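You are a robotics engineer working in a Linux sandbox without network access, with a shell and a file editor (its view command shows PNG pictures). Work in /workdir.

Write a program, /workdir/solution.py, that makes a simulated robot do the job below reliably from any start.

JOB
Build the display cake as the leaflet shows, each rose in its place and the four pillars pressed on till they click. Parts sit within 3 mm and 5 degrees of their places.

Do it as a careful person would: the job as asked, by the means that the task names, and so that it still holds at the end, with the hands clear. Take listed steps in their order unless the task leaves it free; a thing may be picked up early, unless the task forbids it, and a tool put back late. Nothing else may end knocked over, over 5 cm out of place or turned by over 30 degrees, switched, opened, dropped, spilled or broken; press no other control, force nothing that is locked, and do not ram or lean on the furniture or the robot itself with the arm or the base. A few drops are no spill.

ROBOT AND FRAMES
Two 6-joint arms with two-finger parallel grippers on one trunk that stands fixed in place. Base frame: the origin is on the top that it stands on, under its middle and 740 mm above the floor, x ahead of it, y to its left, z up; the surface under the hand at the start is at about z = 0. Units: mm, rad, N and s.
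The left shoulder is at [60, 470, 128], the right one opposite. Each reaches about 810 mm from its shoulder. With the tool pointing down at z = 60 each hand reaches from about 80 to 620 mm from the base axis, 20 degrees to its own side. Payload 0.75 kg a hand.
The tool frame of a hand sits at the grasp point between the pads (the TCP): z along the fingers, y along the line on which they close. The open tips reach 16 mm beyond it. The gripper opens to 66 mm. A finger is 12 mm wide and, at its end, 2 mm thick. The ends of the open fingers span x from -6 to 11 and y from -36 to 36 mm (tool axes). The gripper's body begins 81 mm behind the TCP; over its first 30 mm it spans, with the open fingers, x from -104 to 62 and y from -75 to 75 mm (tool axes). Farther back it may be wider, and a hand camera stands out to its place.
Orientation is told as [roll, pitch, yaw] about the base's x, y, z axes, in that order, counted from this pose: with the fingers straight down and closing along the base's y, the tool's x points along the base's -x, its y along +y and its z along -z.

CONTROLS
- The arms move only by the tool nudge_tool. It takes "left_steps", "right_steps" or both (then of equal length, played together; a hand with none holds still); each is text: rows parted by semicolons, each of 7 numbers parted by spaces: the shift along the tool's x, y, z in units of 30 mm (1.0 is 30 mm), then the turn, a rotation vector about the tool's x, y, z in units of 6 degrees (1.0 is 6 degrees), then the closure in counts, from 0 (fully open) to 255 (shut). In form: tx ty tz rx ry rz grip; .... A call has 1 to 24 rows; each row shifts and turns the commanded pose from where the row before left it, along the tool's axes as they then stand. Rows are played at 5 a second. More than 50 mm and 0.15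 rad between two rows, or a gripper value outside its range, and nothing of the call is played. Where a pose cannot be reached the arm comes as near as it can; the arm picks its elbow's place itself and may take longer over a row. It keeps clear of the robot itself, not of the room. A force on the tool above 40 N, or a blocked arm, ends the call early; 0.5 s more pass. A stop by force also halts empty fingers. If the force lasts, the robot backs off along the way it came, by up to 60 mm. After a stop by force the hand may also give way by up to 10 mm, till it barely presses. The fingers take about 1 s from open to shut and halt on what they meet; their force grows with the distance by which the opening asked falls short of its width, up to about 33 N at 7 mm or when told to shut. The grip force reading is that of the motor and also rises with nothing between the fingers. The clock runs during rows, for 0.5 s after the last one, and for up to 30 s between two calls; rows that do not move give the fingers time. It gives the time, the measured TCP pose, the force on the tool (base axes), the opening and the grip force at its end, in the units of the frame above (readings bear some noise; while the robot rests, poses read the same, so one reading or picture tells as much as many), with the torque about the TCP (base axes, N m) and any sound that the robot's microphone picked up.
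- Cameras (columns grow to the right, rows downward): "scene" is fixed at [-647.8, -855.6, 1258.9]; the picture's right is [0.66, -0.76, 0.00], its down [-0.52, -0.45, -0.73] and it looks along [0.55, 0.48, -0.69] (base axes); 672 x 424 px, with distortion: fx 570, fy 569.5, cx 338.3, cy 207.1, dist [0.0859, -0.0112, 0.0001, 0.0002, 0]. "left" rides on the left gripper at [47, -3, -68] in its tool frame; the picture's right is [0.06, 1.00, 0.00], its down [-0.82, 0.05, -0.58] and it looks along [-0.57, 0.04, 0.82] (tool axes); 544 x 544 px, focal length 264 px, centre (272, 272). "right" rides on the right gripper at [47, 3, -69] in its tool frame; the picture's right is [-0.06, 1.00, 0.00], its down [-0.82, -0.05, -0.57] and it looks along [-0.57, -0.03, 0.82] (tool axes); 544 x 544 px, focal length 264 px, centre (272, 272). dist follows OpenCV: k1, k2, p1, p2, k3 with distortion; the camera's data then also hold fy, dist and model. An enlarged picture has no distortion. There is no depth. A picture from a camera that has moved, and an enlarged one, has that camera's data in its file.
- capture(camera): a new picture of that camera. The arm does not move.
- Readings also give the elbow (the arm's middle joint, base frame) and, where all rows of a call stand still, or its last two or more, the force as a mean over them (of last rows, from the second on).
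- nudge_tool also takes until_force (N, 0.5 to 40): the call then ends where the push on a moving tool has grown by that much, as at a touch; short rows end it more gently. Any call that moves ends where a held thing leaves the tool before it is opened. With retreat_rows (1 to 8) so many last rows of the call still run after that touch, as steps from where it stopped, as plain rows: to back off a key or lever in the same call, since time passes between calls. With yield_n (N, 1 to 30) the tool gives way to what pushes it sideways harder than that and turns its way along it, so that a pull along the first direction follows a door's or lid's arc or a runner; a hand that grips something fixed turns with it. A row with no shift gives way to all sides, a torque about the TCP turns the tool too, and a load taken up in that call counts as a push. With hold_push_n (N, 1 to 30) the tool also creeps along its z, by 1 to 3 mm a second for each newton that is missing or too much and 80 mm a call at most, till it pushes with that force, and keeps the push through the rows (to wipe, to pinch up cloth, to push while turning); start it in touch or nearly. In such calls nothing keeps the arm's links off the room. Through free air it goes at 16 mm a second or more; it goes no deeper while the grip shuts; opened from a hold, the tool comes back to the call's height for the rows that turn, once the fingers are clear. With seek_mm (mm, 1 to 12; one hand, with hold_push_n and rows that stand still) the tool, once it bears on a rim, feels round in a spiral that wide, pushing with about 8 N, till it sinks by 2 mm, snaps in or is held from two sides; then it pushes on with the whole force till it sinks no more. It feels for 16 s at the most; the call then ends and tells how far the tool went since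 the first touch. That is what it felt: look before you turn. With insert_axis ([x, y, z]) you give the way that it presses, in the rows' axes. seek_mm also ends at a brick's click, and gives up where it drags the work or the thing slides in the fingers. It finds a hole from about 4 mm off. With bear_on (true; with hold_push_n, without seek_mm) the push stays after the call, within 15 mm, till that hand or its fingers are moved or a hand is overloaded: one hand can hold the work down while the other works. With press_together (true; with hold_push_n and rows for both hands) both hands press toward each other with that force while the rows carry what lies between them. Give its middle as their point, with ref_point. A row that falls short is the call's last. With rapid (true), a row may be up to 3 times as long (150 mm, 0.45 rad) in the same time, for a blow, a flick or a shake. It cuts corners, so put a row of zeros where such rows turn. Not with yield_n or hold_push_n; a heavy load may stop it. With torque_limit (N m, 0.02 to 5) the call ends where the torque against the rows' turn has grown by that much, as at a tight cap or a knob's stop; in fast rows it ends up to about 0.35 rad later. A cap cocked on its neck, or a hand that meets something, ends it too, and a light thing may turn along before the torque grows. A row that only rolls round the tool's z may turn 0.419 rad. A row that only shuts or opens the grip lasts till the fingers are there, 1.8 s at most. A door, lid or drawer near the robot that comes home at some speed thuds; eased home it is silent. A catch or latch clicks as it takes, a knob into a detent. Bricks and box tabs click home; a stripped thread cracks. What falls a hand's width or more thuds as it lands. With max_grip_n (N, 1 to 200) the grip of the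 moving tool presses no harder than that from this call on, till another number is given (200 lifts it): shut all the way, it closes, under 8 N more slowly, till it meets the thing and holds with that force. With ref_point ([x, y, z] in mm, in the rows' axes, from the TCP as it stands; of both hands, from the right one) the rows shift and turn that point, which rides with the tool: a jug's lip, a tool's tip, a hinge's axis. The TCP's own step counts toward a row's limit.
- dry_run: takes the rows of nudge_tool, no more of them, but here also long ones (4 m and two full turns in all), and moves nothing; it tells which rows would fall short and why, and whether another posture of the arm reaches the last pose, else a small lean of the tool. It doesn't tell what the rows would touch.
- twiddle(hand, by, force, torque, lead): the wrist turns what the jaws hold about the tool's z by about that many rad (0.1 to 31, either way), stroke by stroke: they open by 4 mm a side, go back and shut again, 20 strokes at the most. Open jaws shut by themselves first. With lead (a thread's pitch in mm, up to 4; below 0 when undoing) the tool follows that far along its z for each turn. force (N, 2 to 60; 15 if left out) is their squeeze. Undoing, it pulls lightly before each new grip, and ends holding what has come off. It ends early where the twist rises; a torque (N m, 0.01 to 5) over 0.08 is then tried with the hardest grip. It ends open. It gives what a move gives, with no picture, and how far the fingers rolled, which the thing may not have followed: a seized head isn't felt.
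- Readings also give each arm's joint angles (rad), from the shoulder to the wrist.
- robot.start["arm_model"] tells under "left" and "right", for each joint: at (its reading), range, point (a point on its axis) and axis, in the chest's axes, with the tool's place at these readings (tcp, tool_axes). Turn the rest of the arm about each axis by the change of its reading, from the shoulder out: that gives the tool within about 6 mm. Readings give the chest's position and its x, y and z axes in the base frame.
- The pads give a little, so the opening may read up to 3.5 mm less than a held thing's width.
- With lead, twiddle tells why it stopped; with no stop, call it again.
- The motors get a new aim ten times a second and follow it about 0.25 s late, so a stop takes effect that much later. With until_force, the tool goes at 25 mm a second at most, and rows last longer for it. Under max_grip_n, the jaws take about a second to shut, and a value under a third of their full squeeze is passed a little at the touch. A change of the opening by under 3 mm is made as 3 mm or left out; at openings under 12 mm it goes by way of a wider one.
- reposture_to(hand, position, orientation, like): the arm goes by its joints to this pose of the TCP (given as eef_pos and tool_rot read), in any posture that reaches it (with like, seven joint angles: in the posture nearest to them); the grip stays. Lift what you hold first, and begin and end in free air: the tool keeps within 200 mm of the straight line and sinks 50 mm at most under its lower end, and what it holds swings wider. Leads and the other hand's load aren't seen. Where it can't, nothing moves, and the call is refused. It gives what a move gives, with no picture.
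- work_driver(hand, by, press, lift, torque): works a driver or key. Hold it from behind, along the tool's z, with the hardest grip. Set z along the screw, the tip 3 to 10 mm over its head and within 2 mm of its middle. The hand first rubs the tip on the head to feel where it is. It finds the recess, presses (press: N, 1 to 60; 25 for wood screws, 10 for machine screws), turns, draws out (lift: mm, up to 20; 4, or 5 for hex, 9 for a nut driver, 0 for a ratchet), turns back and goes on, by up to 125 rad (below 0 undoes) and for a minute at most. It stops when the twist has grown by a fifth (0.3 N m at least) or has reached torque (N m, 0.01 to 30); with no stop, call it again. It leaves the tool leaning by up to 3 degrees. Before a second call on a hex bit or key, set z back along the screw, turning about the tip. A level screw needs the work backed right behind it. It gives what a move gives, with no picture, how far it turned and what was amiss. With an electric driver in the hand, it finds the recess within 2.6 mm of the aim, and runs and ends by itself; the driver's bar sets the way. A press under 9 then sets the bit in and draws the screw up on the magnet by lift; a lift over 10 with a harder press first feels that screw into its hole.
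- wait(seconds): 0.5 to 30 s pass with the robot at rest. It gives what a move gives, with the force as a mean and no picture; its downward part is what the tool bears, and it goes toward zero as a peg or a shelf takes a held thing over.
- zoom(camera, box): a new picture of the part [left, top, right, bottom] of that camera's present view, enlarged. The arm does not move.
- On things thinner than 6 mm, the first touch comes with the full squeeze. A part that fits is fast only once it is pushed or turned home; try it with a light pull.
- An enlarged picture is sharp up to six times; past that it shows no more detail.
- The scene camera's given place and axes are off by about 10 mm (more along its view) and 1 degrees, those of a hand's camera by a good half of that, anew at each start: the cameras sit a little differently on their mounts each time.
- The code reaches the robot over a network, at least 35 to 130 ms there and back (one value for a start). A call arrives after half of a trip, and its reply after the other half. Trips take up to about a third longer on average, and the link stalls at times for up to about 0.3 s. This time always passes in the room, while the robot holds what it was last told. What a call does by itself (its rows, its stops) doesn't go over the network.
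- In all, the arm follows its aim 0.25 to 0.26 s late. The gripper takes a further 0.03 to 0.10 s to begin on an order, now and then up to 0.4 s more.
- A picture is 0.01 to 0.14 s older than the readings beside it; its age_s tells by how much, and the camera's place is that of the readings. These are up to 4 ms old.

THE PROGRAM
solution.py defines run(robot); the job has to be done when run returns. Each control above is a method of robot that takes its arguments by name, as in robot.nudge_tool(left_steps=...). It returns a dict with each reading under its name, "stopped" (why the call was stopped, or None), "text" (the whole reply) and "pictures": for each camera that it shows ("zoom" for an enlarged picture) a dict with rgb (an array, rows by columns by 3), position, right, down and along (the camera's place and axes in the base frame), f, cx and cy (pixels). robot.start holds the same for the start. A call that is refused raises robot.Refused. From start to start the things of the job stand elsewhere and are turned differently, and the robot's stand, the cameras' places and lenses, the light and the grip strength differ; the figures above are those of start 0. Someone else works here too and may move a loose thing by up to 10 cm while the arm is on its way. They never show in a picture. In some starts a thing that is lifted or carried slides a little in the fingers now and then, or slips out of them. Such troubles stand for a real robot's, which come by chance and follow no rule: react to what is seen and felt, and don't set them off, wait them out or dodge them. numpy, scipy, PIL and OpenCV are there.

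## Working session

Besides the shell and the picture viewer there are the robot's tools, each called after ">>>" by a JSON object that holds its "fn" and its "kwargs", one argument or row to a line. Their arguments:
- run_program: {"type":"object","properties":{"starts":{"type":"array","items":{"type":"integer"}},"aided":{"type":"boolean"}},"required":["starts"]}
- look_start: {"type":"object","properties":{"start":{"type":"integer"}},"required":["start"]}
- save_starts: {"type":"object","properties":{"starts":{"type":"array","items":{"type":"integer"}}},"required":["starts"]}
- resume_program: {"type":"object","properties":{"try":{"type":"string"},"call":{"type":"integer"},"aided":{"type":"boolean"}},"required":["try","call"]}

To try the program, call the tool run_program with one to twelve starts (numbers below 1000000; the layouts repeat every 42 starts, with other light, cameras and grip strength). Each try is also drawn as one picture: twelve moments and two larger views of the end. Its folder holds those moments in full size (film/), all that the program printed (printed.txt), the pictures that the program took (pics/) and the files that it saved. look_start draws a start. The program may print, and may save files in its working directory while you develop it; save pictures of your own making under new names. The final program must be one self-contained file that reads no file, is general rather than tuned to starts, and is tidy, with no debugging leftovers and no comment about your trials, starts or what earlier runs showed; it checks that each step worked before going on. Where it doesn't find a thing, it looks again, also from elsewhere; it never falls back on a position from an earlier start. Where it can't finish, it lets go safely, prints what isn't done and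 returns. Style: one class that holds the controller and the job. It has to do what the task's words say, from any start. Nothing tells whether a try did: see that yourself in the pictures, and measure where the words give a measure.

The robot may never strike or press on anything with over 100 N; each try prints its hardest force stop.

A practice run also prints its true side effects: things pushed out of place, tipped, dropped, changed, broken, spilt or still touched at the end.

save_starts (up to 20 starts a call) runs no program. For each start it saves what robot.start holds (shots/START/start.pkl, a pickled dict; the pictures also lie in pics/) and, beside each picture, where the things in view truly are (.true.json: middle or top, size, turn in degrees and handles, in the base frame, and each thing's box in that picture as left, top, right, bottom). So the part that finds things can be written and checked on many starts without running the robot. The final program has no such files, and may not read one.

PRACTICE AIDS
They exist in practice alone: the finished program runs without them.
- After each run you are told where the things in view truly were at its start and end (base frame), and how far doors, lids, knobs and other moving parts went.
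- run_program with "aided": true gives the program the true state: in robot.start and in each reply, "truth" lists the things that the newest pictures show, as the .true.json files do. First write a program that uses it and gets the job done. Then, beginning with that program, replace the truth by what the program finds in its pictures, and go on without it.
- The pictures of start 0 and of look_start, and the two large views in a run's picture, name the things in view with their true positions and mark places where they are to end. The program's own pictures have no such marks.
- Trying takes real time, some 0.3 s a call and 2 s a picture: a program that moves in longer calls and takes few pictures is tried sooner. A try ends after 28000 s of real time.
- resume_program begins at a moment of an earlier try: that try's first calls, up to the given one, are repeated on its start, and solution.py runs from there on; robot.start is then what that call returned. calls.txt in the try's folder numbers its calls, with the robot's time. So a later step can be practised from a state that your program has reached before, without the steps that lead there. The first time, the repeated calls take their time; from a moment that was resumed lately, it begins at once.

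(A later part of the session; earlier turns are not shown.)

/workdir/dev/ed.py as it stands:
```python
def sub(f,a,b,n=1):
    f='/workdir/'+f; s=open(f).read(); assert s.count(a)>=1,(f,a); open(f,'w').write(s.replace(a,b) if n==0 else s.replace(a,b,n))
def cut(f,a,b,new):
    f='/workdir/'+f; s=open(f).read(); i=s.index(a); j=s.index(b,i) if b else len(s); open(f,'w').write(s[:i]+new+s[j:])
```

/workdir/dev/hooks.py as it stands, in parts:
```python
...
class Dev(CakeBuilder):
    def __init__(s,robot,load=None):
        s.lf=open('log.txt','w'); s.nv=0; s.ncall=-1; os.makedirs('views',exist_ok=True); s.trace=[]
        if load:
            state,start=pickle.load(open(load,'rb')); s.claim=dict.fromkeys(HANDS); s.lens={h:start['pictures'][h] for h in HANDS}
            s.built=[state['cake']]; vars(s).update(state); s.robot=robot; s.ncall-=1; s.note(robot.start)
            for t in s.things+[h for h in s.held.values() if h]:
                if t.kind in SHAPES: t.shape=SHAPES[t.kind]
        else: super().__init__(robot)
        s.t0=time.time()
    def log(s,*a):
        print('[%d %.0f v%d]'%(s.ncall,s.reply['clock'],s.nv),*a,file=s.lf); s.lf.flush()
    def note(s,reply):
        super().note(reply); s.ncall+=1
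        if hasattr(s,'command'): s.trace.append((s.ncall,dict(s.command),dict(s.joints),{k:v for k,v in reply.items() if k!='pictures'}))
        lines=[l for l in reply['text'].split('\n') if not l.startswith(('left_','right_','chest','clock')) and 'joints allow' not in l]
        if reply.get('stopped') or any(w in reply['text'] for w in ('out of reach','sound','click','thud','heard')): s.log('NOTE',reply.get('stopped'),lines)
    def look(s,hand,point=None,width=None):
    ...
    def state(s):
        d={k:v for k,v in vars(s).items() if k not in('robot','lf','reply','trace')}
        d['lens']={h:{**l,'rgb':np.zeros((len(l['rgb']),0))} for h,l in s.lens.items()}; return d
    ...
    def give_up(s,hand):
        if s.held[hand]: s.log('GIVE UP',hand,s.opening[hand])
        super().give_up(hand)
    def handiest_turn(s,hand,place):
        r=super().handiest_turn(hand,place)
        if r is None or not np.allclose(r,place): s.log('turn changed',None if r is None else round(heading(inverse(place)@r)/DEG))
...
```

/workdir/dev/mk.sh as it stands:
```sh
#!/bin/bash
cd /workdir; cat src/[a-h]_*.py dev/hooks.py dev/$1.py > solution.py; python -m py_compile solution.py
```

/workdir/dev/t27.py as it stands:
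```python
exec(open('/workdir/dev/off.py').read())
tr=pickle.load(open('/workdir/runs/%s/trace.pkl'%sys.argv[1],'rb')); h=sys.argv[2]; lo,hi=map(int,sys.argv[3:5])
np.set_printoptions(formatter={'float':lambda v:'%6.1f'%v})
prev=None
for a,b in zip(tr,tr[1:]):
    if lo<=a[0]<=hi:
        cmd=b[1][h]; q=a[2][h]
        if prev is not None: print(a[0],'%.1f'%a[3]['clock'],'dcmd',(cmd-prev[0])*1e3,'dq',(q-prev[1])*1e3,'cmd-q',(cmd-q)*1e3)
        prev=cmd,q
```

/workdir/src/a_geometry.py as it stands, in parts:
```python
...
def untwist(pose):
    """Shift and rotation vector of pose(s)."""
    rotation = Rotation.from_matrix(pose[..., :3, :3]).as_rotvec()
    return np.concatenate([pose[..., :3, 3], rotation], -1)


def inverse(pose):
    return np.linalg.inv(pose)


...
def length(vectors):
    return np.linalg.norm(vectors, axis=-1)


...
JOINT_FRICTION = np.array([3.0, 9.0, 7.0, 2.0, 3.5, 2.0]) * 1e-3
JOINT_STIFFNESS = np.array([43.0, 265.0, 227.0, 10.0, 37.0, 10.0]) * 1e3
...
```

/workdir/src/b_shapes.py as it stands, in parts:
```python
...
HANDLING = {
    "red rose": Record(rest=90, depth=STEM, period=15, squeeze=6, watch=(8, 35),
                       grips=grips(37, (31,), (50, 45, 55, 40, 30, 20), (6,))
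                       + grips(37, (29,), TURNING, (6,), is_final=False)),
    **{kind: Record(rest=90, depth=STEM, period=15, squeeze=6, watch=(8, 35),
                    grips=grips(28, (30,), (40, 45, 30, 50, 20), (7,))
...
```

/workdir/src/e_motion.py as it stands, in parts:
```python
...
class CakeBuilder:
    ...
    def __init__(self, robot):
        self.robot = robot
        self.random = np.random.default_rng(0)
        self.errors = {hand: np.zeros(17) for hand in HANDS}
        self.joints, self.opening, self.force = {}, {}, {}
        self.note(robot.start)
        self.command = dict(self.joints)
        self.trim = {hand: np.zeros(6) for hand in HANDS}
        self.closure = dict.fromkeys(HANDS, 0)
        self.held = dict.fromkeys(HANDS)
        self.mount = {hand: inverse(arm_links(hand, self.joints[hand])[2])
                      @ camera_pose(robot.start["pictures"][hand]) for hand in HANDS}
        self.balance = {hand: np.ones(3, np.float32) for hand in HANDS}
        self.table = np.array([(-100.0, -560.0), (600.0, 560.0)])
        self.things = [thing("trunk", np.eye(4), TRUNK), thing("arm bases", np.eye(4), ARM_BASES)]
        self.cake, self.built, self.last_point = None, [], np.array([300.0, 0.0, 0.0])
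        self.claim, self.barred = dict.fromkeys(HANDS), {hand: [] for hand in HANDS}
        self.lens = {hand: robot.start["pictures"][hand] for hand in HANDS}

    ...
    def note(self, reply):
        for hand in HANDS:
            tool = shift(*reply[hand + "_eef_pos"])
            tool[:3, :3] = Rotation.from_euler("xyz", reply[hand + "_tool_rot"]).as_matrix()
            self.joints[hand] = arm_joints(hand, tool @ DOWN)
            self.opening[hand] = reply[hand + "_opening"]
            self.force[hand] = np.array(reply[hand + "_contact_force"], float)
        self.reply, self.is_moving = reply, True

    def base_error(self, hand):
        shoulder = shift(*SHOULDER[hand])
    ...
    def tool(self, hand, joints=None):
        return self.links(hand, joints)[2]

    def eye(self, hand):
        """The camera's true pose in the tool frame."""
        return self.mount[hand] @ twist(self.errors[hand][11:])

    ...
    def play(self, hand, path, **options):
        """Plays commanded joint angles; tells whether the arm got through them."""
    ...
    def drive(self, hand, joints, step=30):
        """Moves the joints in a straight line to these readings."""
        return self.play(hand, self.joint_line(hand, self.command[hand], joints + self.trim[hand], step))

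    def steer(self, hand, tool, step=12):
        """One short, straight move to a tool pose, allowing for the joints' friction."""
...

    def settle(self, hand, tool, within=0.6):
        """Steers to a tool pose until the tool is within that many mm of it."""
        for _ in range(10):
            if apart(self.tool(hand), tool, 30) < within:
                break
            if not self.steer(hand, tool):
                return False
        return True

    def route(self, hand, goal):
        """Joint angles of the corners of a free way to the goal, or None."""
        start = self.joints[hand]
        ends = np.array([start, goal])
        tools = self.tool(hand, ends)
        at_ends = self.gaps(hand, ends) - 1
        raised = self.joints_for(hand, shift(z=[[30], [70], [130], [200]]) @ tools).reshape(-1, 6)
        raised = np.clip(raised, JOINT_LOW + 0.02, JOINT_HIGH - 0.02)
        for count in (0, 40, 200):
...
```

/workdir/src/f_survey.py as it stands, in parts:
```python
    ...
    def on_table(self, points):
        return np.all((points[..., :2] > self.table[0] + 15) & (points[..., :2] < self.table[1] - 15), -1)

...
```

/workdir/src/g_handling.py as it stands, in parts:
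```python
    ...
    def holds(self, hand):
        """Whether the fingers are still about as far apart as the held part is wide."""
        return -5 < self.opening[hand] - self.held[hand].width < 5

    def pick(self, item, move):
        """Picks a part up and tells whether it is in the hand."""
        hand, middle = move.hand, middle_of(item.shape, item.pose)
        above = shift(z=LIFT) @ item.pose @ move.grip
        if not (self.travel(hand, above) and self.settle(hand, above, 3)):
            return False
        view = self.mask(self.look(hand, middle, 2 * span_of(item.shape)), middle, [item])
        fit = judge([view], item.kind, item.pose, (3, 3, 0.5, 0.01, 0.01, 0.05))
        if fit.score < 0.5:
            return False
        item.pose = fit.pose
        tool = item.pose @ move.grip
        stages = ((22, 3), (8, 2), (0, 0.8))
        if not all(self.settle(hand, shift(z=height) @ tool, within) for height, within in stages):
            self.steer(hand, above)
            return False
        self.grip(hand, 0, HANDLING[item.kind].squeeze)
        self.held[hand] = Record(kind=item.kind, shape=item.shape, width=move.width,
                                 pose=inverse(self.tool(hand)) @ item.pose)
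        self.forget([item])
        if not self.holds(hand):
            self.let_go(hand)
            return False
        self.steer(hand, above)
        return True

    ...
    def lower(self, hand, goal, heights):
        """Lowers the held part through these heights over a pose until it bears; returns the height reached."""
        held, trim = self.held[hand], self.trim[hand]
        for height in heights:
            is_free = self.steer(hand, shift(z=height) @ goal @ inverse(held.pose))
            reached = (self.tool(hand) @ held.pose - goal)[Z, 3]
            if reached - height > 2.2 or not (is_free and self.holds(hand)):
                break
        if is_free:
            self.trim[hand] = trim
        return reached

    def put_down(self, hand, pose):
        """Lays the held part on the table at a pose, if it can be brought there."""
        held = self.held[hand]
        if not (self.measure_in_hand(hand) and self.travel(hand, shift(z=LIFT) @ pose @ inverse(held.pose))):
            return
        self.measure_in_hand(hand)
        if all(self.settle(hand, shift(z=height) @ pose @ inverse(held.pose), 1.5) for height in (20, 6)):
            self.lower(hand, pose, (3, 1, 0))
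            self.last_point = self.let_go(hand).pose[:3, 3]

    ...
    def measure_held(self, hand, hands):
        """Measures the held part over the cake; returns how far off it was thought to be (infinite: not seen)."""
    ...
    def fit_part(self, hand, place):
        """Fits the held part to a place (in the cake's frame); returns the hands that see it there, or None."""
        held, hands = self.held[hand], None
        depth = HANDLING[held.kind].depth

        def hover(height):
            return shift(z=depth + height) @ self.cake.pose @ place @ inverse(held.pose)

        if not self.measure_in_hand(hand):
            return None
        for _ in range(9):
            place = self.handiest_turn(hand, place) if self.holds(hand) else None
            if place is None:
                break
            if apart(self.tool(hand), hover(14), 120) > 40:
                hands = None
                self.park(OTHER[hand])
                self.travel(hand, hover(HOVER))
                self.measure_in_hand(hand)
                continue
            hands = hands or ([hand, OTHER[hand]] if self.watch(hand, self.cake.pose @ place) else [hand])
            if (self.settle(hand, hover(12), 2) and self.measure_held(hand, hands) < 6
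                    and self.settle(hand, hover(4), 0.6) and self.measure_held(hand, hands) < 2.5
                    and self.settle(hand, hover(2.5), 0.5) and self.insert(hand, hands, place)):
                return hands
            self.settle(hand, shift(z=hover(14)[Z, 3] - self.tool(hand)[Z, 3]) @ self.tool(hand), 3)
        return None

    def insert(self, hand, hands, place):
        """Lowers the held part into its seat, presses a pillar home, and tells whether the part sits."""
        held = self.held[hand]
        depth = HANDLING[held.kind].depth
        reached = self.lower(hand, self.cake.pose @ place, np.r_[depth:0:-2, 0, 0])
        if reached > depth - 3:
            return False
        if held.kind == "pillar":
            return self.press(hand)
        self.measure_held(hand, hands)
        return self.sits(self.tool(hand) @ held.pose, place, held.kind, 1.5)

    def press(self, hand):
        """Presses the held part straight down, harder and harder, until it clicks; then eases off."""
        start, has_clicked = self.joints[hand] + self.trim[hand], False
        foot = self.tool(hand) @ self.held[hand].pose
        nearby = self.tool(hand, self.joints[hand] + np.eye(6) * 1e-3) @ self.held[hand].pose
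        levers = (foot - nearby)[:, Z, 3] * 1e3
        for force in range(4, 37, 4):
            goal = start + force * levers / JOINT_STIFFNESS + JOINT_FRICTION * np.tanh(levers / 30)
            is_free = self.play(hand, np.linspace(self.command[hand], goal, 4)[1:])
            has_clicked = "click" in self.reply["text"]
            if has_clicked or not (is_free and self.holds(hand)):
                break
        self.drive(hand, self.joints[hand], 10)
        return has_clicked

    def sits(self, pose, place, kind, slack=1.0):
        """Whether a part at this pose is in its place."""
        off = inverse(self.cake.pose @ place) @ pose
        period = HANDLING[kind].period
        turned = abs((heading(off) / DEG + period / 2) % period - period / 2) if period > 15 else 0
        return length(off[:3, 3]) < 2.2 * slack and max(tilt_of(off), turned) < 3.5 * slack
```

```bash
cd /workdir; grep -n " R [CD]" runs/019_start0/log.txt | head -8 | cut -c1-200; python dev/t27.py 019_start0 left 36 70
```

```text
3:[63 62 v0] R C left [2, 2, 9] lat [  0.1   0.7   0.5   0.5   0.6] z [ -0.2   0.9  -0.3   1.8  -0.4] rot [  1.3   1.1   1.3   1.3   1.5]
4:[85 82 v0] R D left [1, 5, 9] lat [  1.5   0.2   0.2   0.4   1.4] z [  1.4   2.1  -1.1  -0.1  -3.4] rot [  0.6   0.5   0.8   0.8   2.0]
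7:[154 145 v0] R C left [2, 2, 9] lat [  2.1   0.9   1.9   1.6   0.4] z [ -1.8   1.2  -2.3  -1.5  -3.1] rot [  0.9   0.2   1.1   1.4   1.5]
8:[176 165 v0] R D left [2, 4, 9] lat [  0.4   2.3   0.5   0.6   0.6] z [ -1.6  -4.6  -1.1   1.5   2.1] rot [  0.5   1.6   1.0   0.8   1.1]
11:[218 205 v0] R C left [2, 2, 8] lat [  0.1   0.9   0.5   1.4   0.2] z [  0.9   0.4   0.3   1.9  -1.9] rot [  0.3   0.3   0.6   0.5   1.0]
12:[235 221 v0] R D left [2, 2, 7] lat [  0.4   1.5   0.9   0.9   1.7] z [ -0.8   0.4   2.4  -3.0  -0.1] rot [  0.4   0.4   0.4   1.3   1.0]
15:[284 266 v0] R C left [2, 1, 9] lat [  1.4   0.9   1.0   0.7   0.5] z [  0.7  -2.0  -0.1   1.6   0.9] rot [  1.3   0.9   0.9   0.5   0.5]
16:[297 278 v0] R D left [2, 2, 3] lat [  0.4   0.1   0.7   1.2   1.5] z [ -0.2   1.9   1.4  -0.4  -0.8] rot [  0.9   0.8   0.5   0.5   0.7]
37 38.3 dcmd [  -1.3    1.4   -0.3    3.2   -2.4   -0.2] dq [   0.0   -0.5    0.3   -1.1   -1.8    0.5] cmd-q [  -0.1    0.5   -7.3    6.5   -8.2    1.1]
38 39.2 dcmd [  -1.4    1.8   -0.5    4.0   -1.0   -0.6] dq [  -0.3   -0.4   -0.8    0.6    0.9   -1.1] cmd-q [  -1.2    2.7   -6.9    9.9  -10.1    1.5]
39 40.1 dcmd [  -1.1    2.1    0.2    3.5   -1.7    0.2] dq [   0.4    0.4    0.6    3.2  -10.7    2.5] cmd-q [  -2.7    4.4   -7.3   10.2   -1.1   -0.8]
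40 40.9 dcmd [  -1.4    2.9    6.6   -2.1   -0.0    3.2] dq [  -3.2    4.9   -1.9    6.2    2.7    0.4] cmd-q [  -0.8    2.4    1.2    1.9   -3.8    2.0]
41 41.8 dcmd [   1.2   -0.3   12.1   -8.9   -6.3    5.9] dq [  -0.5    0.7    6.8   -5.7   -8.4    7.5] cmd-q [   0.9    1.5    6.5   -1.3   -1.7    0.4]
42 42.6 dcmd [   1.6   -0.0   11.0   -6.3   -4.0    3.2] dq [  -0.0   -1.0    9.8   -8.2   -2.7    1.6] cmd-q [   2.5    2.5    7.7    0.6   -3.0    2.0]
43 43.5 dcmd [   1.6    1.6    7.4   -1.8   -6.2    5.2] dq [   1.5    1.4    9.1   -6.5   -5.0   10.9] cmd-q [   2.6    2.7    6.0    5.3   -4.1   -3.7]
44 45.0 dcmd [  50.6  108.6 -472.1  193.9  388.5 -262.1] dq [  58.9  109.9 -463.4  187.8  390.9 -260.4] cmd-q [  -5.7    1.4   -2.7   11.4   -6.5   -5.4]
45 46.0 dcmd [   0.0  -20.2  171.0  -18.9 -141.5   55.5] dq [  -0.0    0.0  157.2   -9.1 -137.2   46.6] cmd-q [  -5.7  -18.8   11.2    1.6  -10.7    3.5]
46 46.8 dcmd [  -5.9  -12.8   60.0   -0.3  -51.9   19.5] dq [  -9.6   -4.2   58.7   -0.8  -52.0   17.4] cmd-q [  -1.9  -27.4   12.4    2.1  -10.6    5.6]
47 47.7 dcmd [   0.5  -15.1   -1.7    8.5   -0.3   -0.9] dq [  -0.8  -16.8    2.4    3.1   -6.8   -0.7] cmd-q [  -0.6  -25.7    8.3    7.6   -4.1    5.4]
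48 48.5 dcmd [   0.3    2.2   28.0    2.0  -24.1    5.7] dq [   0.4   -0.1   24.6    0.1  -15.8    7.2] cmd-q [  -0.7  -23.4   11.7    9.5  -12.5    3.8]
49 49.4 dcmd [   0.3    1.7   -1.5    2.9   -3.8   -0.7] dq [  -1.0    0.0    0.4    8.0   -5.4    1.5] cmd-q [   0.6  -21.8    9.9    4.3  -10.9    1.6]
50 50.5 dcmd [  -5.0    1.4    8.3   -0.8   -8.1  -12.0] dq [  -2.8   -1.4   11.8   -3.0  -15.4   -7.9] cmd-q [  -1.6  -19.0    6.4    6.5   -3.7   -2.5]
51 51.3 dcmd [   0.6   -9.3   -1.1    3.5    0.1   -3.0] dq [  -1.3   -3.7    0.5    5.6   -0.7   -6.4] cmd-q [   0.2  -24.6    4.8    4.3   -2.9    1.0]
52 52.2 dcmd [   0.2    2.3   -0.8    2.2   -0.1    0.6] dq [  -0.2   -0.5    0.4    1.0   -0.6   -0.6] cmd-q [   0.6  -21.8    3.6    5.6   -2.4    2.1]
53 53.0 dcmd [   0.1   22.7   -0.5   -1.2   -0.2   10.8] dq [   0.3   -0.0    0.1   -1.6    0.9   11.1] cmd-q [   0.4    0.9    3.0    6.0   -3.4    1.8]
54 53.8 dcmd [   0.2    4.7   -0.4   -1.3    0.0   -0.4] dq [   0.1    4.7   -1.0   -0.5    4.4    1.6] cmd-q [   0.4    0.9    3.6    5.2   -7.8   -0.2]
55 54.7 dcmd [   0.2   -2.3   -0.5    1.5   -1.1   -9.1] dq [   0.1   -0.6    0.9    2.6   -0.9   -6.2] cmd-q [   0.5   -0.7    2.2    4.1   -8.0   -3.1]
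56 55.6 dcmd [   0.1   -1.9   -0.3   -1.1   -3.9   -5.6] dq [   0.6    0.2    0.1   -5.4   -2.9    2.3] cmd-q [   0.0   -2.9    1.8    8.3   -9.0  -11.1]
57 56.4 dcmd [   0.2   -1.5   -0.2   -1.7    0.5    1.3] dq [   0.6   -0.1    0.5   -1.9   -0.3   -0.2] cmd-q [  -0.3   -4.3    1.1    8.4   -8.1   -9.6]
58 57.3 dcmd [   0.3  -20.0   -0.0    1.6    0.4    1.0] dq [  -0.6   -0.8    0.4    9.4   -1.2  -12.6] cmd-q [   0.6  -23.5    0.7    0.6   -6.6    4.0]
59 58.1 dcmd [  -4.3   -1.5    0.0   -0.8    0.0    4.5] dq [  -1.5   -1.8    0.1   -0.8   -0.3    5.3] cmd-q [  -2.2  -23.2    0.7    0.6   -6.3    3.2]
60 59.0 dcmd [   0.6   28.4    0.1   -0.8   -0.0   -1.0] dq [  -0.4    3.0    0.2   -2.7   -1.5    2.8] cmd-q [  -1.2    2.1    0.5    2.5   -4.7   -0.6]
61 59.8 dcmd [   0.4    4.4    0.1    3.1    3.6    6.1] dq [  -0.0    7.2   -3.1    1.6    6.2    2.3] cmd-q [  -0.7   -0.7    3.6    4.0   -7.4    3.2]
62 60.7 dcmd [   0.3    3.5   -0.5    1.5   -0.3   -0.9] dq [  -0.3   -0.6    0.9    0.9   -2.4    2.8] cmd-q [  -0.1    3.5    2.2    4.5   -5.2   -0.4]
63 61.5 dcmd [   0.2    8.9   -0.2    1.1    1.5   -0.1] dq [  -0.3    7.3    0.8    0.5    0.2    0.4] cmd-q [   0.4    5.1    1.1    5.2   -3.9   -0.9]
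64 63.0 dcmd [ -41.1 -361.0  299.8   45.4 -211.5 -280.4] dq [ -36.2 -340.2  297.6   38.4 -210.4 -272.3] cmd-q [  -4.6  -15.7    3.3   12.2   -5.0   -9.0]
65 64.0 dcmd [   0.0    9.1  130.1  -43.5 -132.2   61.6] dq [  -3.7   -1.7  132.1  -35.8 -135.7   53.8] cmd-q [  -0.8   -4.9    1.3    4.4   -1.5   -1.1]
66 65.1 dcmd [  -8.8    1.0   54.2   -0.9  -60.9   14.7] dq [  -4.8    0.1   47.0   -4.9  -50.5   17.1] cmd-q [  -4.9   -4.0    8.5    8.4  -11.9   -3.6]
67 65.9 dcmd [  -1.6   19.0   16.7   -1.7  -19.5   -0.2] dq [  -4.2    6.6   24.5    2.5  -26.8   -6.4] cmd-q [  -2.4    8.4    0.7    4.2   -4.7    2.6]
68 66.8 dcmd [   0.4  -21.9   -0.6   -0.8   -7.4    0.6] dq [  -0.6    0.7   -0.2   -3.8   -1.6    5.6] cmd-q [  -1.4  -14.2    0.2    7.2  -10.5   -2.4]
69 67.6 dcmd [   5.2   -6.3   -0.5   -1.4   -4.0    3.1] dq [   3.2   -7.1    1.1   -3.5  -10.6    3.8] cmd-q [   0.6  -13.4   -1.3    9.3   -3.9   -3.1]
70 68.5 dcmd [  -0.4   19.5   -0.2   -1.9    7.1   -0.5] dq [   1.8    0.2   -0.2   -3.1    3.3    3.8] cmd-q [  -1.6    5.9   -1.3   10.5   -0.1   -7.4]
```

```bash
cd /workdir; python - <<'E'
exec(open('dev/ed.py').read())
E_='src/e_motion.py';G='src/g_handling.py';H='dev/hooks.py';J='src/h_job.py';F='src/f_survey.py'
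cut(E_,'    def settle(self','    def route(self','''    def settle(self, hand, tool, within):
        """Steers to a tool pose until the fingers, or the foot of what they hold, are within that many mm.

        Height counts less than the way across. Tells whether nothing stopped the arm.
        """
        tip = self.held[hand].pose if self.held[hand] else np.eye(4)
        for _ in range(10):
            now, goal = self.tool(hand) @ tip, tool @ tip
            if length(np.r_[(now - goal)[:3, 3] * (1, 1, 0.35), 25 * untwist(inverse(now) @ goal)[3:]]) < within:
                break
            if not self.steer(hand, tool):
                return False
        return True

''')
sub(E_,'''        self.reply, self.is_moving = reply, True
''','''        self.reply, self.is_moving = reply, True
        self.clicks += any(sound in reply["text"] for sound in ("snap", "click"))
''')
sub(E_,'''        self.joints, self.opening, self.force = {}, {}, {}
''','''        self.joints, self.opening, self.force, self.clicks = {}, {}, {}, 0
''')
sub(G,'''            if reached - height > 2.2 or not (is_free and self.holds(hand)):''','''            bears = reached - height > (1.5 if self.force[hand][Z] > 7 else 6)
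            if bears or not (is_free and self.holds(hand)):''')
sub(G,"stages = ((22, 3), (8, 2), (0, 0.8))","stages = ((22, 2.5), (8, 1.5), (0, 0.8))")
sub(G,"for height in (20, 6)):\n            self.lower(hand, pose, (3, 1, 0))","for height in (20, 7)):\n            self.lower(hand, pose, (3, 1, 0))")
sub(G,"self.settle(hand, hover(4), 0.6)","self.settle(hand, hover(5), 1)")
sub(G,"self.settle(hand, hover(2.5), 0.5)","self.settle(hand, hover(3), 0.6)")
cut(G,'    def insert(self','    def sits(self','''    def insert(self, hand, hands, place):
        """Lowers the held part into its seat, presses a pillar home, and tells whether the part sits."""
        held, clicks = self.held[hand], self.clicks
        depth = HANDLING[held.kind].depth
        reached = self.lower(hand, self.cake.pose @ place, np.r_[depth - 1.5:1:-3, 0, 0])
        if reached > depth - 4 or not self.holds(hand):
            return False
        if held.kind == "pillar":
            return self.clicks > clicks or self.press(hand)
        self.measure_held(hand, hands)
        return self.sits(self.tool(hand) @ held.pose, place, held.kind, 1.5)

    def press(self, hand):
        """Presses the held part straight down, harder and harder, until it clicks; then eases off."""
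        start, clicks = self.joints[hand] + self.trim[hand], self.clicks
        foot = self.tool(hand) @ self.held[hand].pose
        nearby = self.tool(hand, self.joints[hand] + np.eye(6) * 1e-3) @ self.held[hand].pose
        levers = (foot - nearby)[:, Z, 3] * 1e3
        for force in range(3, 28, 3):
            goal = start + force * levers / JOINT_STIFFNESS + JOINT_FRICTION * np.tanh(levers / 30)
            is_free = self.play(hand, np.linspace(self.command[hand], goal, 3)[1:])
            has_slid = (foot - self.tool(hand) @ self.held[hand].pose)[Z, 3] > 6
            if self.clicks > clicks or has_slid or not is_free:
                break
        self.drive(hand, self.joints[hand], 10)
        return self.clicks > clicks

''')
sub(F,'''        return np.all((points[..., :2] > self.table[0] + 15) & (points[..., :2] < self.table[1] - 15), -1)''',
'''        low = np.maximum(self.table[0] + 15, (-20, -np.inf))
        return np.all((points[..., :2] > low) & (points[..., :2] < self.table[1] - 15), -1)''')
sub(H,'''        if s.held[hand]: s.log('GIVE UP',hand,s.opening[hand])
''','''        if s.held[hand]:
            s.log('GIVE UP',hand,s.opening[hand]); s.nfail=getattr(s,'nfail',0)+1
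            if s.nfail>globals().get('PATIENCE',2): raise RuntimeError('too many')
''')
sub(H,"        if reply.get('stopped') or any(","        if 'passed its limit' in reply['text'] and s.ncall>0 and not globals().get('TOUGH'): s.log(lines); raise RuntimeError('force stop')\n        if reply.get('stopped') or any(")
sub(H,"s.built=[state['cake']];","s.built=[state['cake']]; s.clicks=0;")
E
dev/mk.sh x6
```

```text
(no output)
```

>>> {"fn": "run_program", "kwargs": {
  "starts": [0,1,3,5,13]
}}

```text
start 0: the program ran to its end; ended at 984 s after 690 calls; force stops 0; side effects: none; picture: runs/020_start0/film.png
truly, at the start (base frame, mm): bottom tier middle [300.0, 0.0, 49.0], turned -90.0 degrees; red paste rose middle [493.0, 217.0, 18.0], turned -178.0 degrees; pink paste rose middle [93.0, 335.0, 18.0], turned 123.0 degrees; yellow paste rose middle [392.0, 319.0, 18.0], turned 120.0 degrees; white paste rose middle [113.0, 167.0, 18.0], turned 11.0 degrees; upper plate middle [375.0, -215.0, 17.0], turned -90.0 degrees; top tier middle [381.0, 208.0, 24.0], turned -85.0 degrees; heart topper middle [441.0, 396.0, 31.0], turned -65.0 degrees; cake pillar middle [118.0, -69.0, 11.0], turned 83.0 degrees; cake pillar middle [356.0, -330.0, 11.0], turned -90.0 degrees; cake pillar middle [240.0, -383.0, 11.0], turned 177.0 degrees; cake pillar middle [166.0, -287.0, 11.0], turned 112.0 degrees; flower block middle [270.0, 275.0, 12.0], turned -90.0 degrees; display cake leaflet middle [558.0, -250.0, 133.0], turned -91.0 degrees
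truly, at the end (base frame, mm): bottom tier middle [298.0, -9.0, 49.0], turned -90.0 degrees; red paste rose middle [298.0, -9.0, 92.0], turned 65.0 degrees; pink paste rose middle [230.0, 44.0, 84.0], turned 155.0 degrees; yellow paste rose middle [211.0, -9.0, 84.0], turned -45.0 degrees; white paste rose middle [230.0, -63.0, 84.0], turned -10.0 degrees; upper plate middle [375.0, -215.0, 17.0], turned -90.0 degrees; top tier middle [381.0, 208.0, 24.0], turned -85.0 degrees; heart topper middle [441.0, 396.0, 31.0], turned -65.0 degrees; cake pillar middle [118.0, -69.0, 11.0], turned 83.0 degrees; cake pillar middle [334.0, 27.0, 124.0], turned -106.0 degrees; cake pillar middle [262.0, 27.0, 124.0], turned -108.0 degrees; cake pillar middle [334.0, -45.0, 124.0], turned -124.0 degrees; display cake leaflet middle [558.0, -250.0, 133.0], turned -91.0 degrees; flower block middle [270.0, 275.0, 12.0], turned -90.0 degrees

start 1: the program ran to its end; ended at 1224 s after 985 calls; force stops 0; side effects: none; picture: runs/020_start1/film.png
truly, at the start (base frame, mm): bottom tier middle [350.0, -50.0, 49.0], turned -90.0 degrees; red paste rose middle [488.0, 269.0, 18.0], turned -63.0 degrees; pink paste rose middle [169.0, 143.0, 18.0], turned 45.0 degrees; yellow paste rose middle [394.0, 309.0, 18.0], turned -60.0 degrees; white paste rose middle [572.0, 100.0, 18.0], turned -11.0 degrees; upper plate middle [422.0, -259.0, 17.0], turned -90.0 degrees; top tier middle [440.0, 158.0, 24.0], turned -85.0 degrees; heart topper middle [390.0, 400.0, 31.0], turned 144.0 degrees; cake pillar middle [160.0, -191.0, 11.0], turned -5.0 degrees; cake pillar middle [294.0, -335.0, 11.0], turned 45.0 degrees; cake pillar middle [281.0, -262.0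, 11.0], turned 15.0 degrees; cake pillar middle [361.0, -449.0, 11.0], turned 50.0 degrees; flower block middle [320.0, 225.0, 12.0], turned -90.0 degrees; display cake leaflet middle [608.0, -287.0, 133.0], turned -89.0 degrees
truly, at the end (base frame, mm): bottom tier middle [347.0, -51.0, 49.0], turned -92.0 degrees; red paste rose middle [347.0, -51.0, 92.0], turned 163.0 degrees; pink paste rose middle [281.0, 5.0, 84.0], turned 139.0 degrees; yellow paste rose middle [261.0, -48.0, 84.0], turned 176.0 degrees; white paste rose middle [277.0, -101.0, 84.0], turned 7.0 degrees; upper plate middle [347.0, -51.0, 170.0], turned -76.0 degrees; top tier middle [440.0, 158.0, 24.0], turned -85.0 degrees; heart topper middle [390.0, 400.0, 31.0], turned 144.0 degrees; cake pillar middle [312.0, -14.0, 124.0], turned -79.0 degrees; cake pillar middle [310.0, -86.0, 124.0], turned -78.0 degrees; cake pillar middle [381.0, -88.0, 124.0], turned -46.0 degrees; cake pillar middle [384.0, -16.0, 124.0], turned -49.0 degrees; display cake leaflet middle [608.0, -287.0, 133.0], turned -89.0 degrees; flower block middle [320.0, 225.0, 12.0], turned -90.0 degrees

start 3: the program ran to its end; ended at 1382 s after 1249 calls; force stops 0; side effects: none; picture: runs/020_start3/film.png
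truly, at the start (base frame, mm): bottom tier middle [300.0, -50.0, 49.0], turned -90.0 degrees; red paste rose middle [239.0, 409.0, 22.0], turned -124.0 degrees; pink paste rose middle [387.0, 130.0, 18.0], turned -139.0 degrees; yellow paste rose middle [75.0, 226.0, 18.0], turned -69.0 degrees; white paste rose middle [134.0, 111.0, 18.0], turned 4.0 degrees; upper plate middle [375.0, -381.0, 17.0], turned -90.0 degrees; top tier middle [515.0, 228.0, 24.0], turned -21.0 degrees; heart topper middle [501.0, 11.0, 31.0], turned -6.0 degrees; cake pillar middle [309.0, -510.0, 11.0], turned 55.0 degrees; cake pillar middle [227.0, -330.0, 11.0], turned -129.0 degrees; cake pillar middle [287.0, -234.0, 11.0], turned -49.0 degrees; cake pillar middle [114.0, -217.0, 11.0], turned 110.0 degrees; flower block middle [270.0, 225.0, 12.0], turned -90.0 degrees; display cake leaflet middle [558.0, -273.0, 133.0], turned -89.0 degrees
truly, at the end (base frame, mm): bottom tier middle [298.0, -52.0, 49.0], turned -92.0 degrees; red paste rose middle [298.0, -52.0, 92.0], turned 148.0 degrees; pink paste rose middle [232.0, 5.0, 84.0], turned 48.0 degrees; yellow paste rose middle [212.0, -48.0, 84.0], turned -46.0 degrees; white paste rose middle [227.0, -103.0, 84.0], turned 35.0 degrees; upper plate middle [298.0, -52.0, 170.0], turned -76.0 degrees; top tier middle [515.0, 228.0, 24.0], turned -21.0 degrees; heart topper middle [501.0, 11.0, 31.0], turned -6.0 degrees; cake pillar middle [336.0, -18.0, 124.0], turned -36.0 degrees; cake pillar middle [332.0, -89.0, 124.0], turned -87.0 degrees; cake pillar middle [264.0, -14.0, 124.0], turned -92.0 degrees; cake pillar middle [260.0, -86.0, 124.0], turned -74.0 degrees; flower block middle [270.0, 225.0, 12.0], turned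 -90.0 degrees; display cake leaflet middle [558.0, -273.0, 133.0], turned -89.0 degrees

start 5: the program ran to its end; ended at 1226 s after 993 calls; force stops 0; side effects: none; picture: runs/020_start5/film.png
truly, at the start (base frame, mm): bottom tier middle [336.0, -66.0, 49.0], turned -91.0 degrees; red paste rose middle [477.0, 339.0, 18.0], turned -153.0 degrees; pink paste rose middle [128.0, -7.0, 18.0], turned -84.0 degrees; yellow paste rose middle [445.0, 439.0, 18.0], turned -154.0 degrees; white paste rose middle [420.0, 283.0, 18.0], turned -92.0 degrees; upper plate middle [431.0, -310.0, 17.0], turned -75.0 degrees; top tier middle [469.0, 178.0, 24.0], turned 114.0 degrees; heart topper middle [125.0, 269.0, 31.0], turned -73.0 degrees; cake pillar middle [288.0, -255.0, 11.0], turned 54.0 degrees; cake pillar middle [385.0, -468.0, 11.0], turned -26.0 degrees; cake pillar middle [216.0, -333.0, 11.0], turned 92.0 degrees; cake pillar middle [279.0, -506.0, 11.0], turned 153.0 degrees; flower block middle [320.0, 225.0, 12.0], turned -90.0 degrees; display cake leaflet middle [627.0, -302.0, 133.0], turned -90.0 degrees
truly, at the end (base frame, mm): bottom tier middle [336.0, -70.0, 49.0], turned -91.0 degrees; red paste rose middle [336.0, -70.0, 92.0], turned 88.0 degrees; pink paste rose middle [268.0, -16.0, 84.0], turned 37.0 degrees; yellow paste rose middle [249.0, -69.0, 84.0], turned 42.0 degrees; white paste rose middle [266.0, -123.0, 84.0], turned 160.0 degrees; upper plate middle [337.0, -71.0, 170.0], turned -60.0 degrees; top tier middle [469.0, 178.0, 24.0], turned 114.0 degrees; heart topper middle [125.0, 269.0, 31.0], turned -73.0 degrees; cake pillar middle [299.0, -106.0, 124.0], turned -129.0 degrees;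 cake pillar middle [300.0, -34.0, 124.0], turned -74.0 degrees; cake pillar middle [372.0, -35.0, 124.0], turned -100.0 degrees; cake pillar middle [371.0, -107.0, 124.0], turned -83.0 degrees; flower block middle [320.0, 225.0, 12.0], turned -90.0 degrees; display cake leaflet middle [627.0, -302.0, 133.0], turned -90.0 degrees

start 13: the program ran to its end; ended at 1457 s after 1181 calls; force stops 0; side effects: none; picture: runs/020_start13/film.png
truly, at the start (base frame, mm): bottom tier middle [314.0, -62.0, 49.0], turned -85.0 degrees; red paste rose middle [472.0, 266.0, 18.0], turned 84.0 degrees; pink paste rose middle [209.0, 141.0, 18.0], turned 0.0 degrees; yellow paste rose middle [138.0, 298.0, 18.0], turned 103.0 degrees; white paste rose middle [190.0, 228.0, 18.0], turned 97.0 degrees; upper plate middle [401.0, -471.0, 17.0], turned -148.0 degrees; top tier middle [566.0, 129.0, 24.0], turned 20.0 degrees; heart topper middle [520.0, 283.0, 31.0], turned -105.0 degrees; cake pillar middle [120.0, -339.0, 11.0], turned 148.0 degrees; cake pillar middle [284.0, -295.0, 11.0], turned -83.0 degrees; cake pillar middle [468.0, -339.0, 11.0], turned 166.0 degrees; cake pillar middle [229.0, -437.0, 11.0], turned 28.0 degrees; flower block middle [320.0, 225.0, 12.0], turned -90.0 degrees; display cake leaflet middle [631.0, -290.0, 133.0], turned -90.0 degrees
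truly, at the end (base frame, mm): bottom tier middle [315.0, -63.0, 49.0], turned -85.0 degrees; red paste rose middle [315.0, -63.0, 92.0], turned 6.0 degrees; pink paste rose middle [241.0, -16.0, 84.0], turned 85.0 degrees; yellow paste rose middle [228.0, -72.0, 84.0], turned 126.0 degrees; white paste rose middle [252.0, -123.0, 84.0], turned 89.0 degrees; upper plate middle [315.0, -62.0, 170.0], turned -144.0 degrees; top tier middle [566.0, 129.0, 24.0], turned 20.0 degrees; heart topper middle [520.0, 283.0, 31.0], turned -105.0 degrees; cake pillar middle [282.0, -102.0, 124.0], turned -120.0 degrees; cake pillar middle [275.0, -31.0, 124.0], turned -69.0 degrees; cake pillar middle [354.0, -96.0, 124.0], turned -99.0 degrees; cake pillar middle [347.0, -24.0, 124.0], turned -96.0 degrees; flower block middle [320.0, 225.0, 12.0], turned -90.0 degrees; display cake leaflet middle [631.0, -290.0, 133.0], turned -90.0 degrees
```

```bash
cd /workdir; ls; ls runs | tail -20; wc -l src/*.py dev/*.py; cat dev/x6.py
```

```text
__pycache__
dev
pics
runs
shots
solution.py
src
src_bak_0140
start0
v
012_start0
012_start13
012_start5
013_start0
013_start13
013_start2
013_start5
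014_start0
015_start0
016_start0
017_start0
017_start2
018_start0
019_start0
019_start2
020_start0
020_start1
020_start13
020_start3
020_start5
   153 src/a_geometry.py
   184 src/b_shapes.py
   176 src/c_vision.py
   229 src/d_finding.py
   349 src/e_motion.py
   132 src/f_survey.py
   335 src/g_handling.py
    45 src/h_job.py
    24 dev/e1.py
    12 dev/e2.py
    22 dev/e3.py
    11 dev/e4.py
    25 dev/e5.py
    24 dev/e6.py
    36 dev/e7.py
    14 dev/e8.py
     4 dev/ed.py
    25 dev/fake.py
   106 dev/hooks.py
   125 dev/lib0.py
    56 dev/off.py
    13 dev/sheet.py
    28 dev/t1.py
     8 dev/t10.py
    10 dev/t11.py
    24 dev/t12.py
    22 dev/t13.py
    14 dev/t14.py
    13 dev/t15.py
    16 dev/t16.py
    14 dev/t17.py
    21 dev/t18.py
    20 dev/t19.py
    20 dev/t2.py
     7 dev/t20.py
    19 dev/t21.py
    21 dev/t22.py
    12 dev/t23.py
    20 dev/t24.py
     3 dev/t25.py
     6 dev/t26.py
     9 dev/t27.py
    15 dev/t28.py
    11 dev/t29.py
    37 dev/t3.py
    18 dev/t4.py
     9 dev/t5.py
    19 dev/t6.py
    17 dev/t7.py
    26 dev/t8.py
    10 dev/t9.py
   114 dev/vis0.py
    15 dev/x1.py
    13 dev/x2.py
     4 dev/x3.py
    22 dev/x4.py
    21 dev/x5.py
     7 dev/x6.py
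    16 dev/x7.py
    54 dev/x8.py
  2835 total
def experiment(c):
    if not globals().get('LOAD'):
        c.prepare(); c.survey(); c.order=c.read_leaflet()
    n=len(c.built)-1
    for i,(kind,place) in enumerate(c.steps(c.order)):
        if i>=n and not c.add(kind,place): break
    for h in HANDS: c.park(h)
```

```bash
cd /workdir; for k in 1 3; do echo "##### $k"; grep -nE "=====|add |GIVE|NOTE|press |Error" runs/020_start$k/log.txt | cut -c1-220 | tail -40; done
```

```text
##### 1
25:[112 224 v32] ===== red rose
43:[169 289 v45] add red rose True
45:[169 289 v45] ===== pink rose
60:[226 356 v58] add pink rose True
62:[226 356 v58] ===== yellow rose
77:[284 423 v71] add yellow rose True
79:[284 423 v71] ===== white rose
87:[308 456 v75] GIVE UP left 26.9
118:[421 610 v98] add white rose True
120:[421 610 v98] ===== pillar
132:[471 670 v107] NOTE None ['heard: snap']
135:[472 672 v107] press True
139:[477 676 v109] add pillar True
141:[477 676 v109] ===== pillar
153:[526 738 v118] NOTE None ['heard: snap']
156:[527 739 v118] press True
160:[532 743 v120] add pillar True
162:[532 743 v120] ===== pillar
174:[579 802 v129] NOTE None ['heard: snap']
177:[580 804 v129] press True
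181:[585 808 v131] add pillar True
183:[585 808 v131] ===== pillar
195:[635 868 v140] NOTE None ['heard: snap']
198:[636 870 v140] press True
202:[641 874 v142] add pillar True
204:[641 874 v142] ===== upper plate
300:[983 1215 v229] add upper plate False
##### 3
23:[111 212 v31] ===== red rose
47:[204 317 v49] add red rose True
49:[204 317 v49] ===== pink rose
75:[309 429 v72] add pink rose True
77:[309 429 v72] ===== yellow rose
97:[375 513 v87] add yellow rose True
99:[375 513 v87] ===== white rose
119:[452 606 v104] add white rose True
121:[452 606 v104] ===== pillar
133:[505 663 v113] NOTE None ['heard: snap']
136:[506 664 v113] press True
140:[511 668 v115] add pillar True
142:[511 668 v115] ===== pillar
154:[562 732 v124] NOTE None ['heard: snap']
157:[563 734 v124] press True
161:[568 738 v126] add pillar True
163:[568 738 v126] ===== pillar
185:[657 838 v140] NOTE None ['heard: snap']
188:[658 839 v140] press True
192:[663 843 v142] add pillar True
194:[663 843 v142] ===== pillar
215:[750 939 v156] NOTE None ['heard: snap']
218:[751 940 v156] press True
222:[756 944 v158] add pillar True
224:[756 944 v158] ===== upper plate
360:[1247 1375 v285] add upper plate False
```

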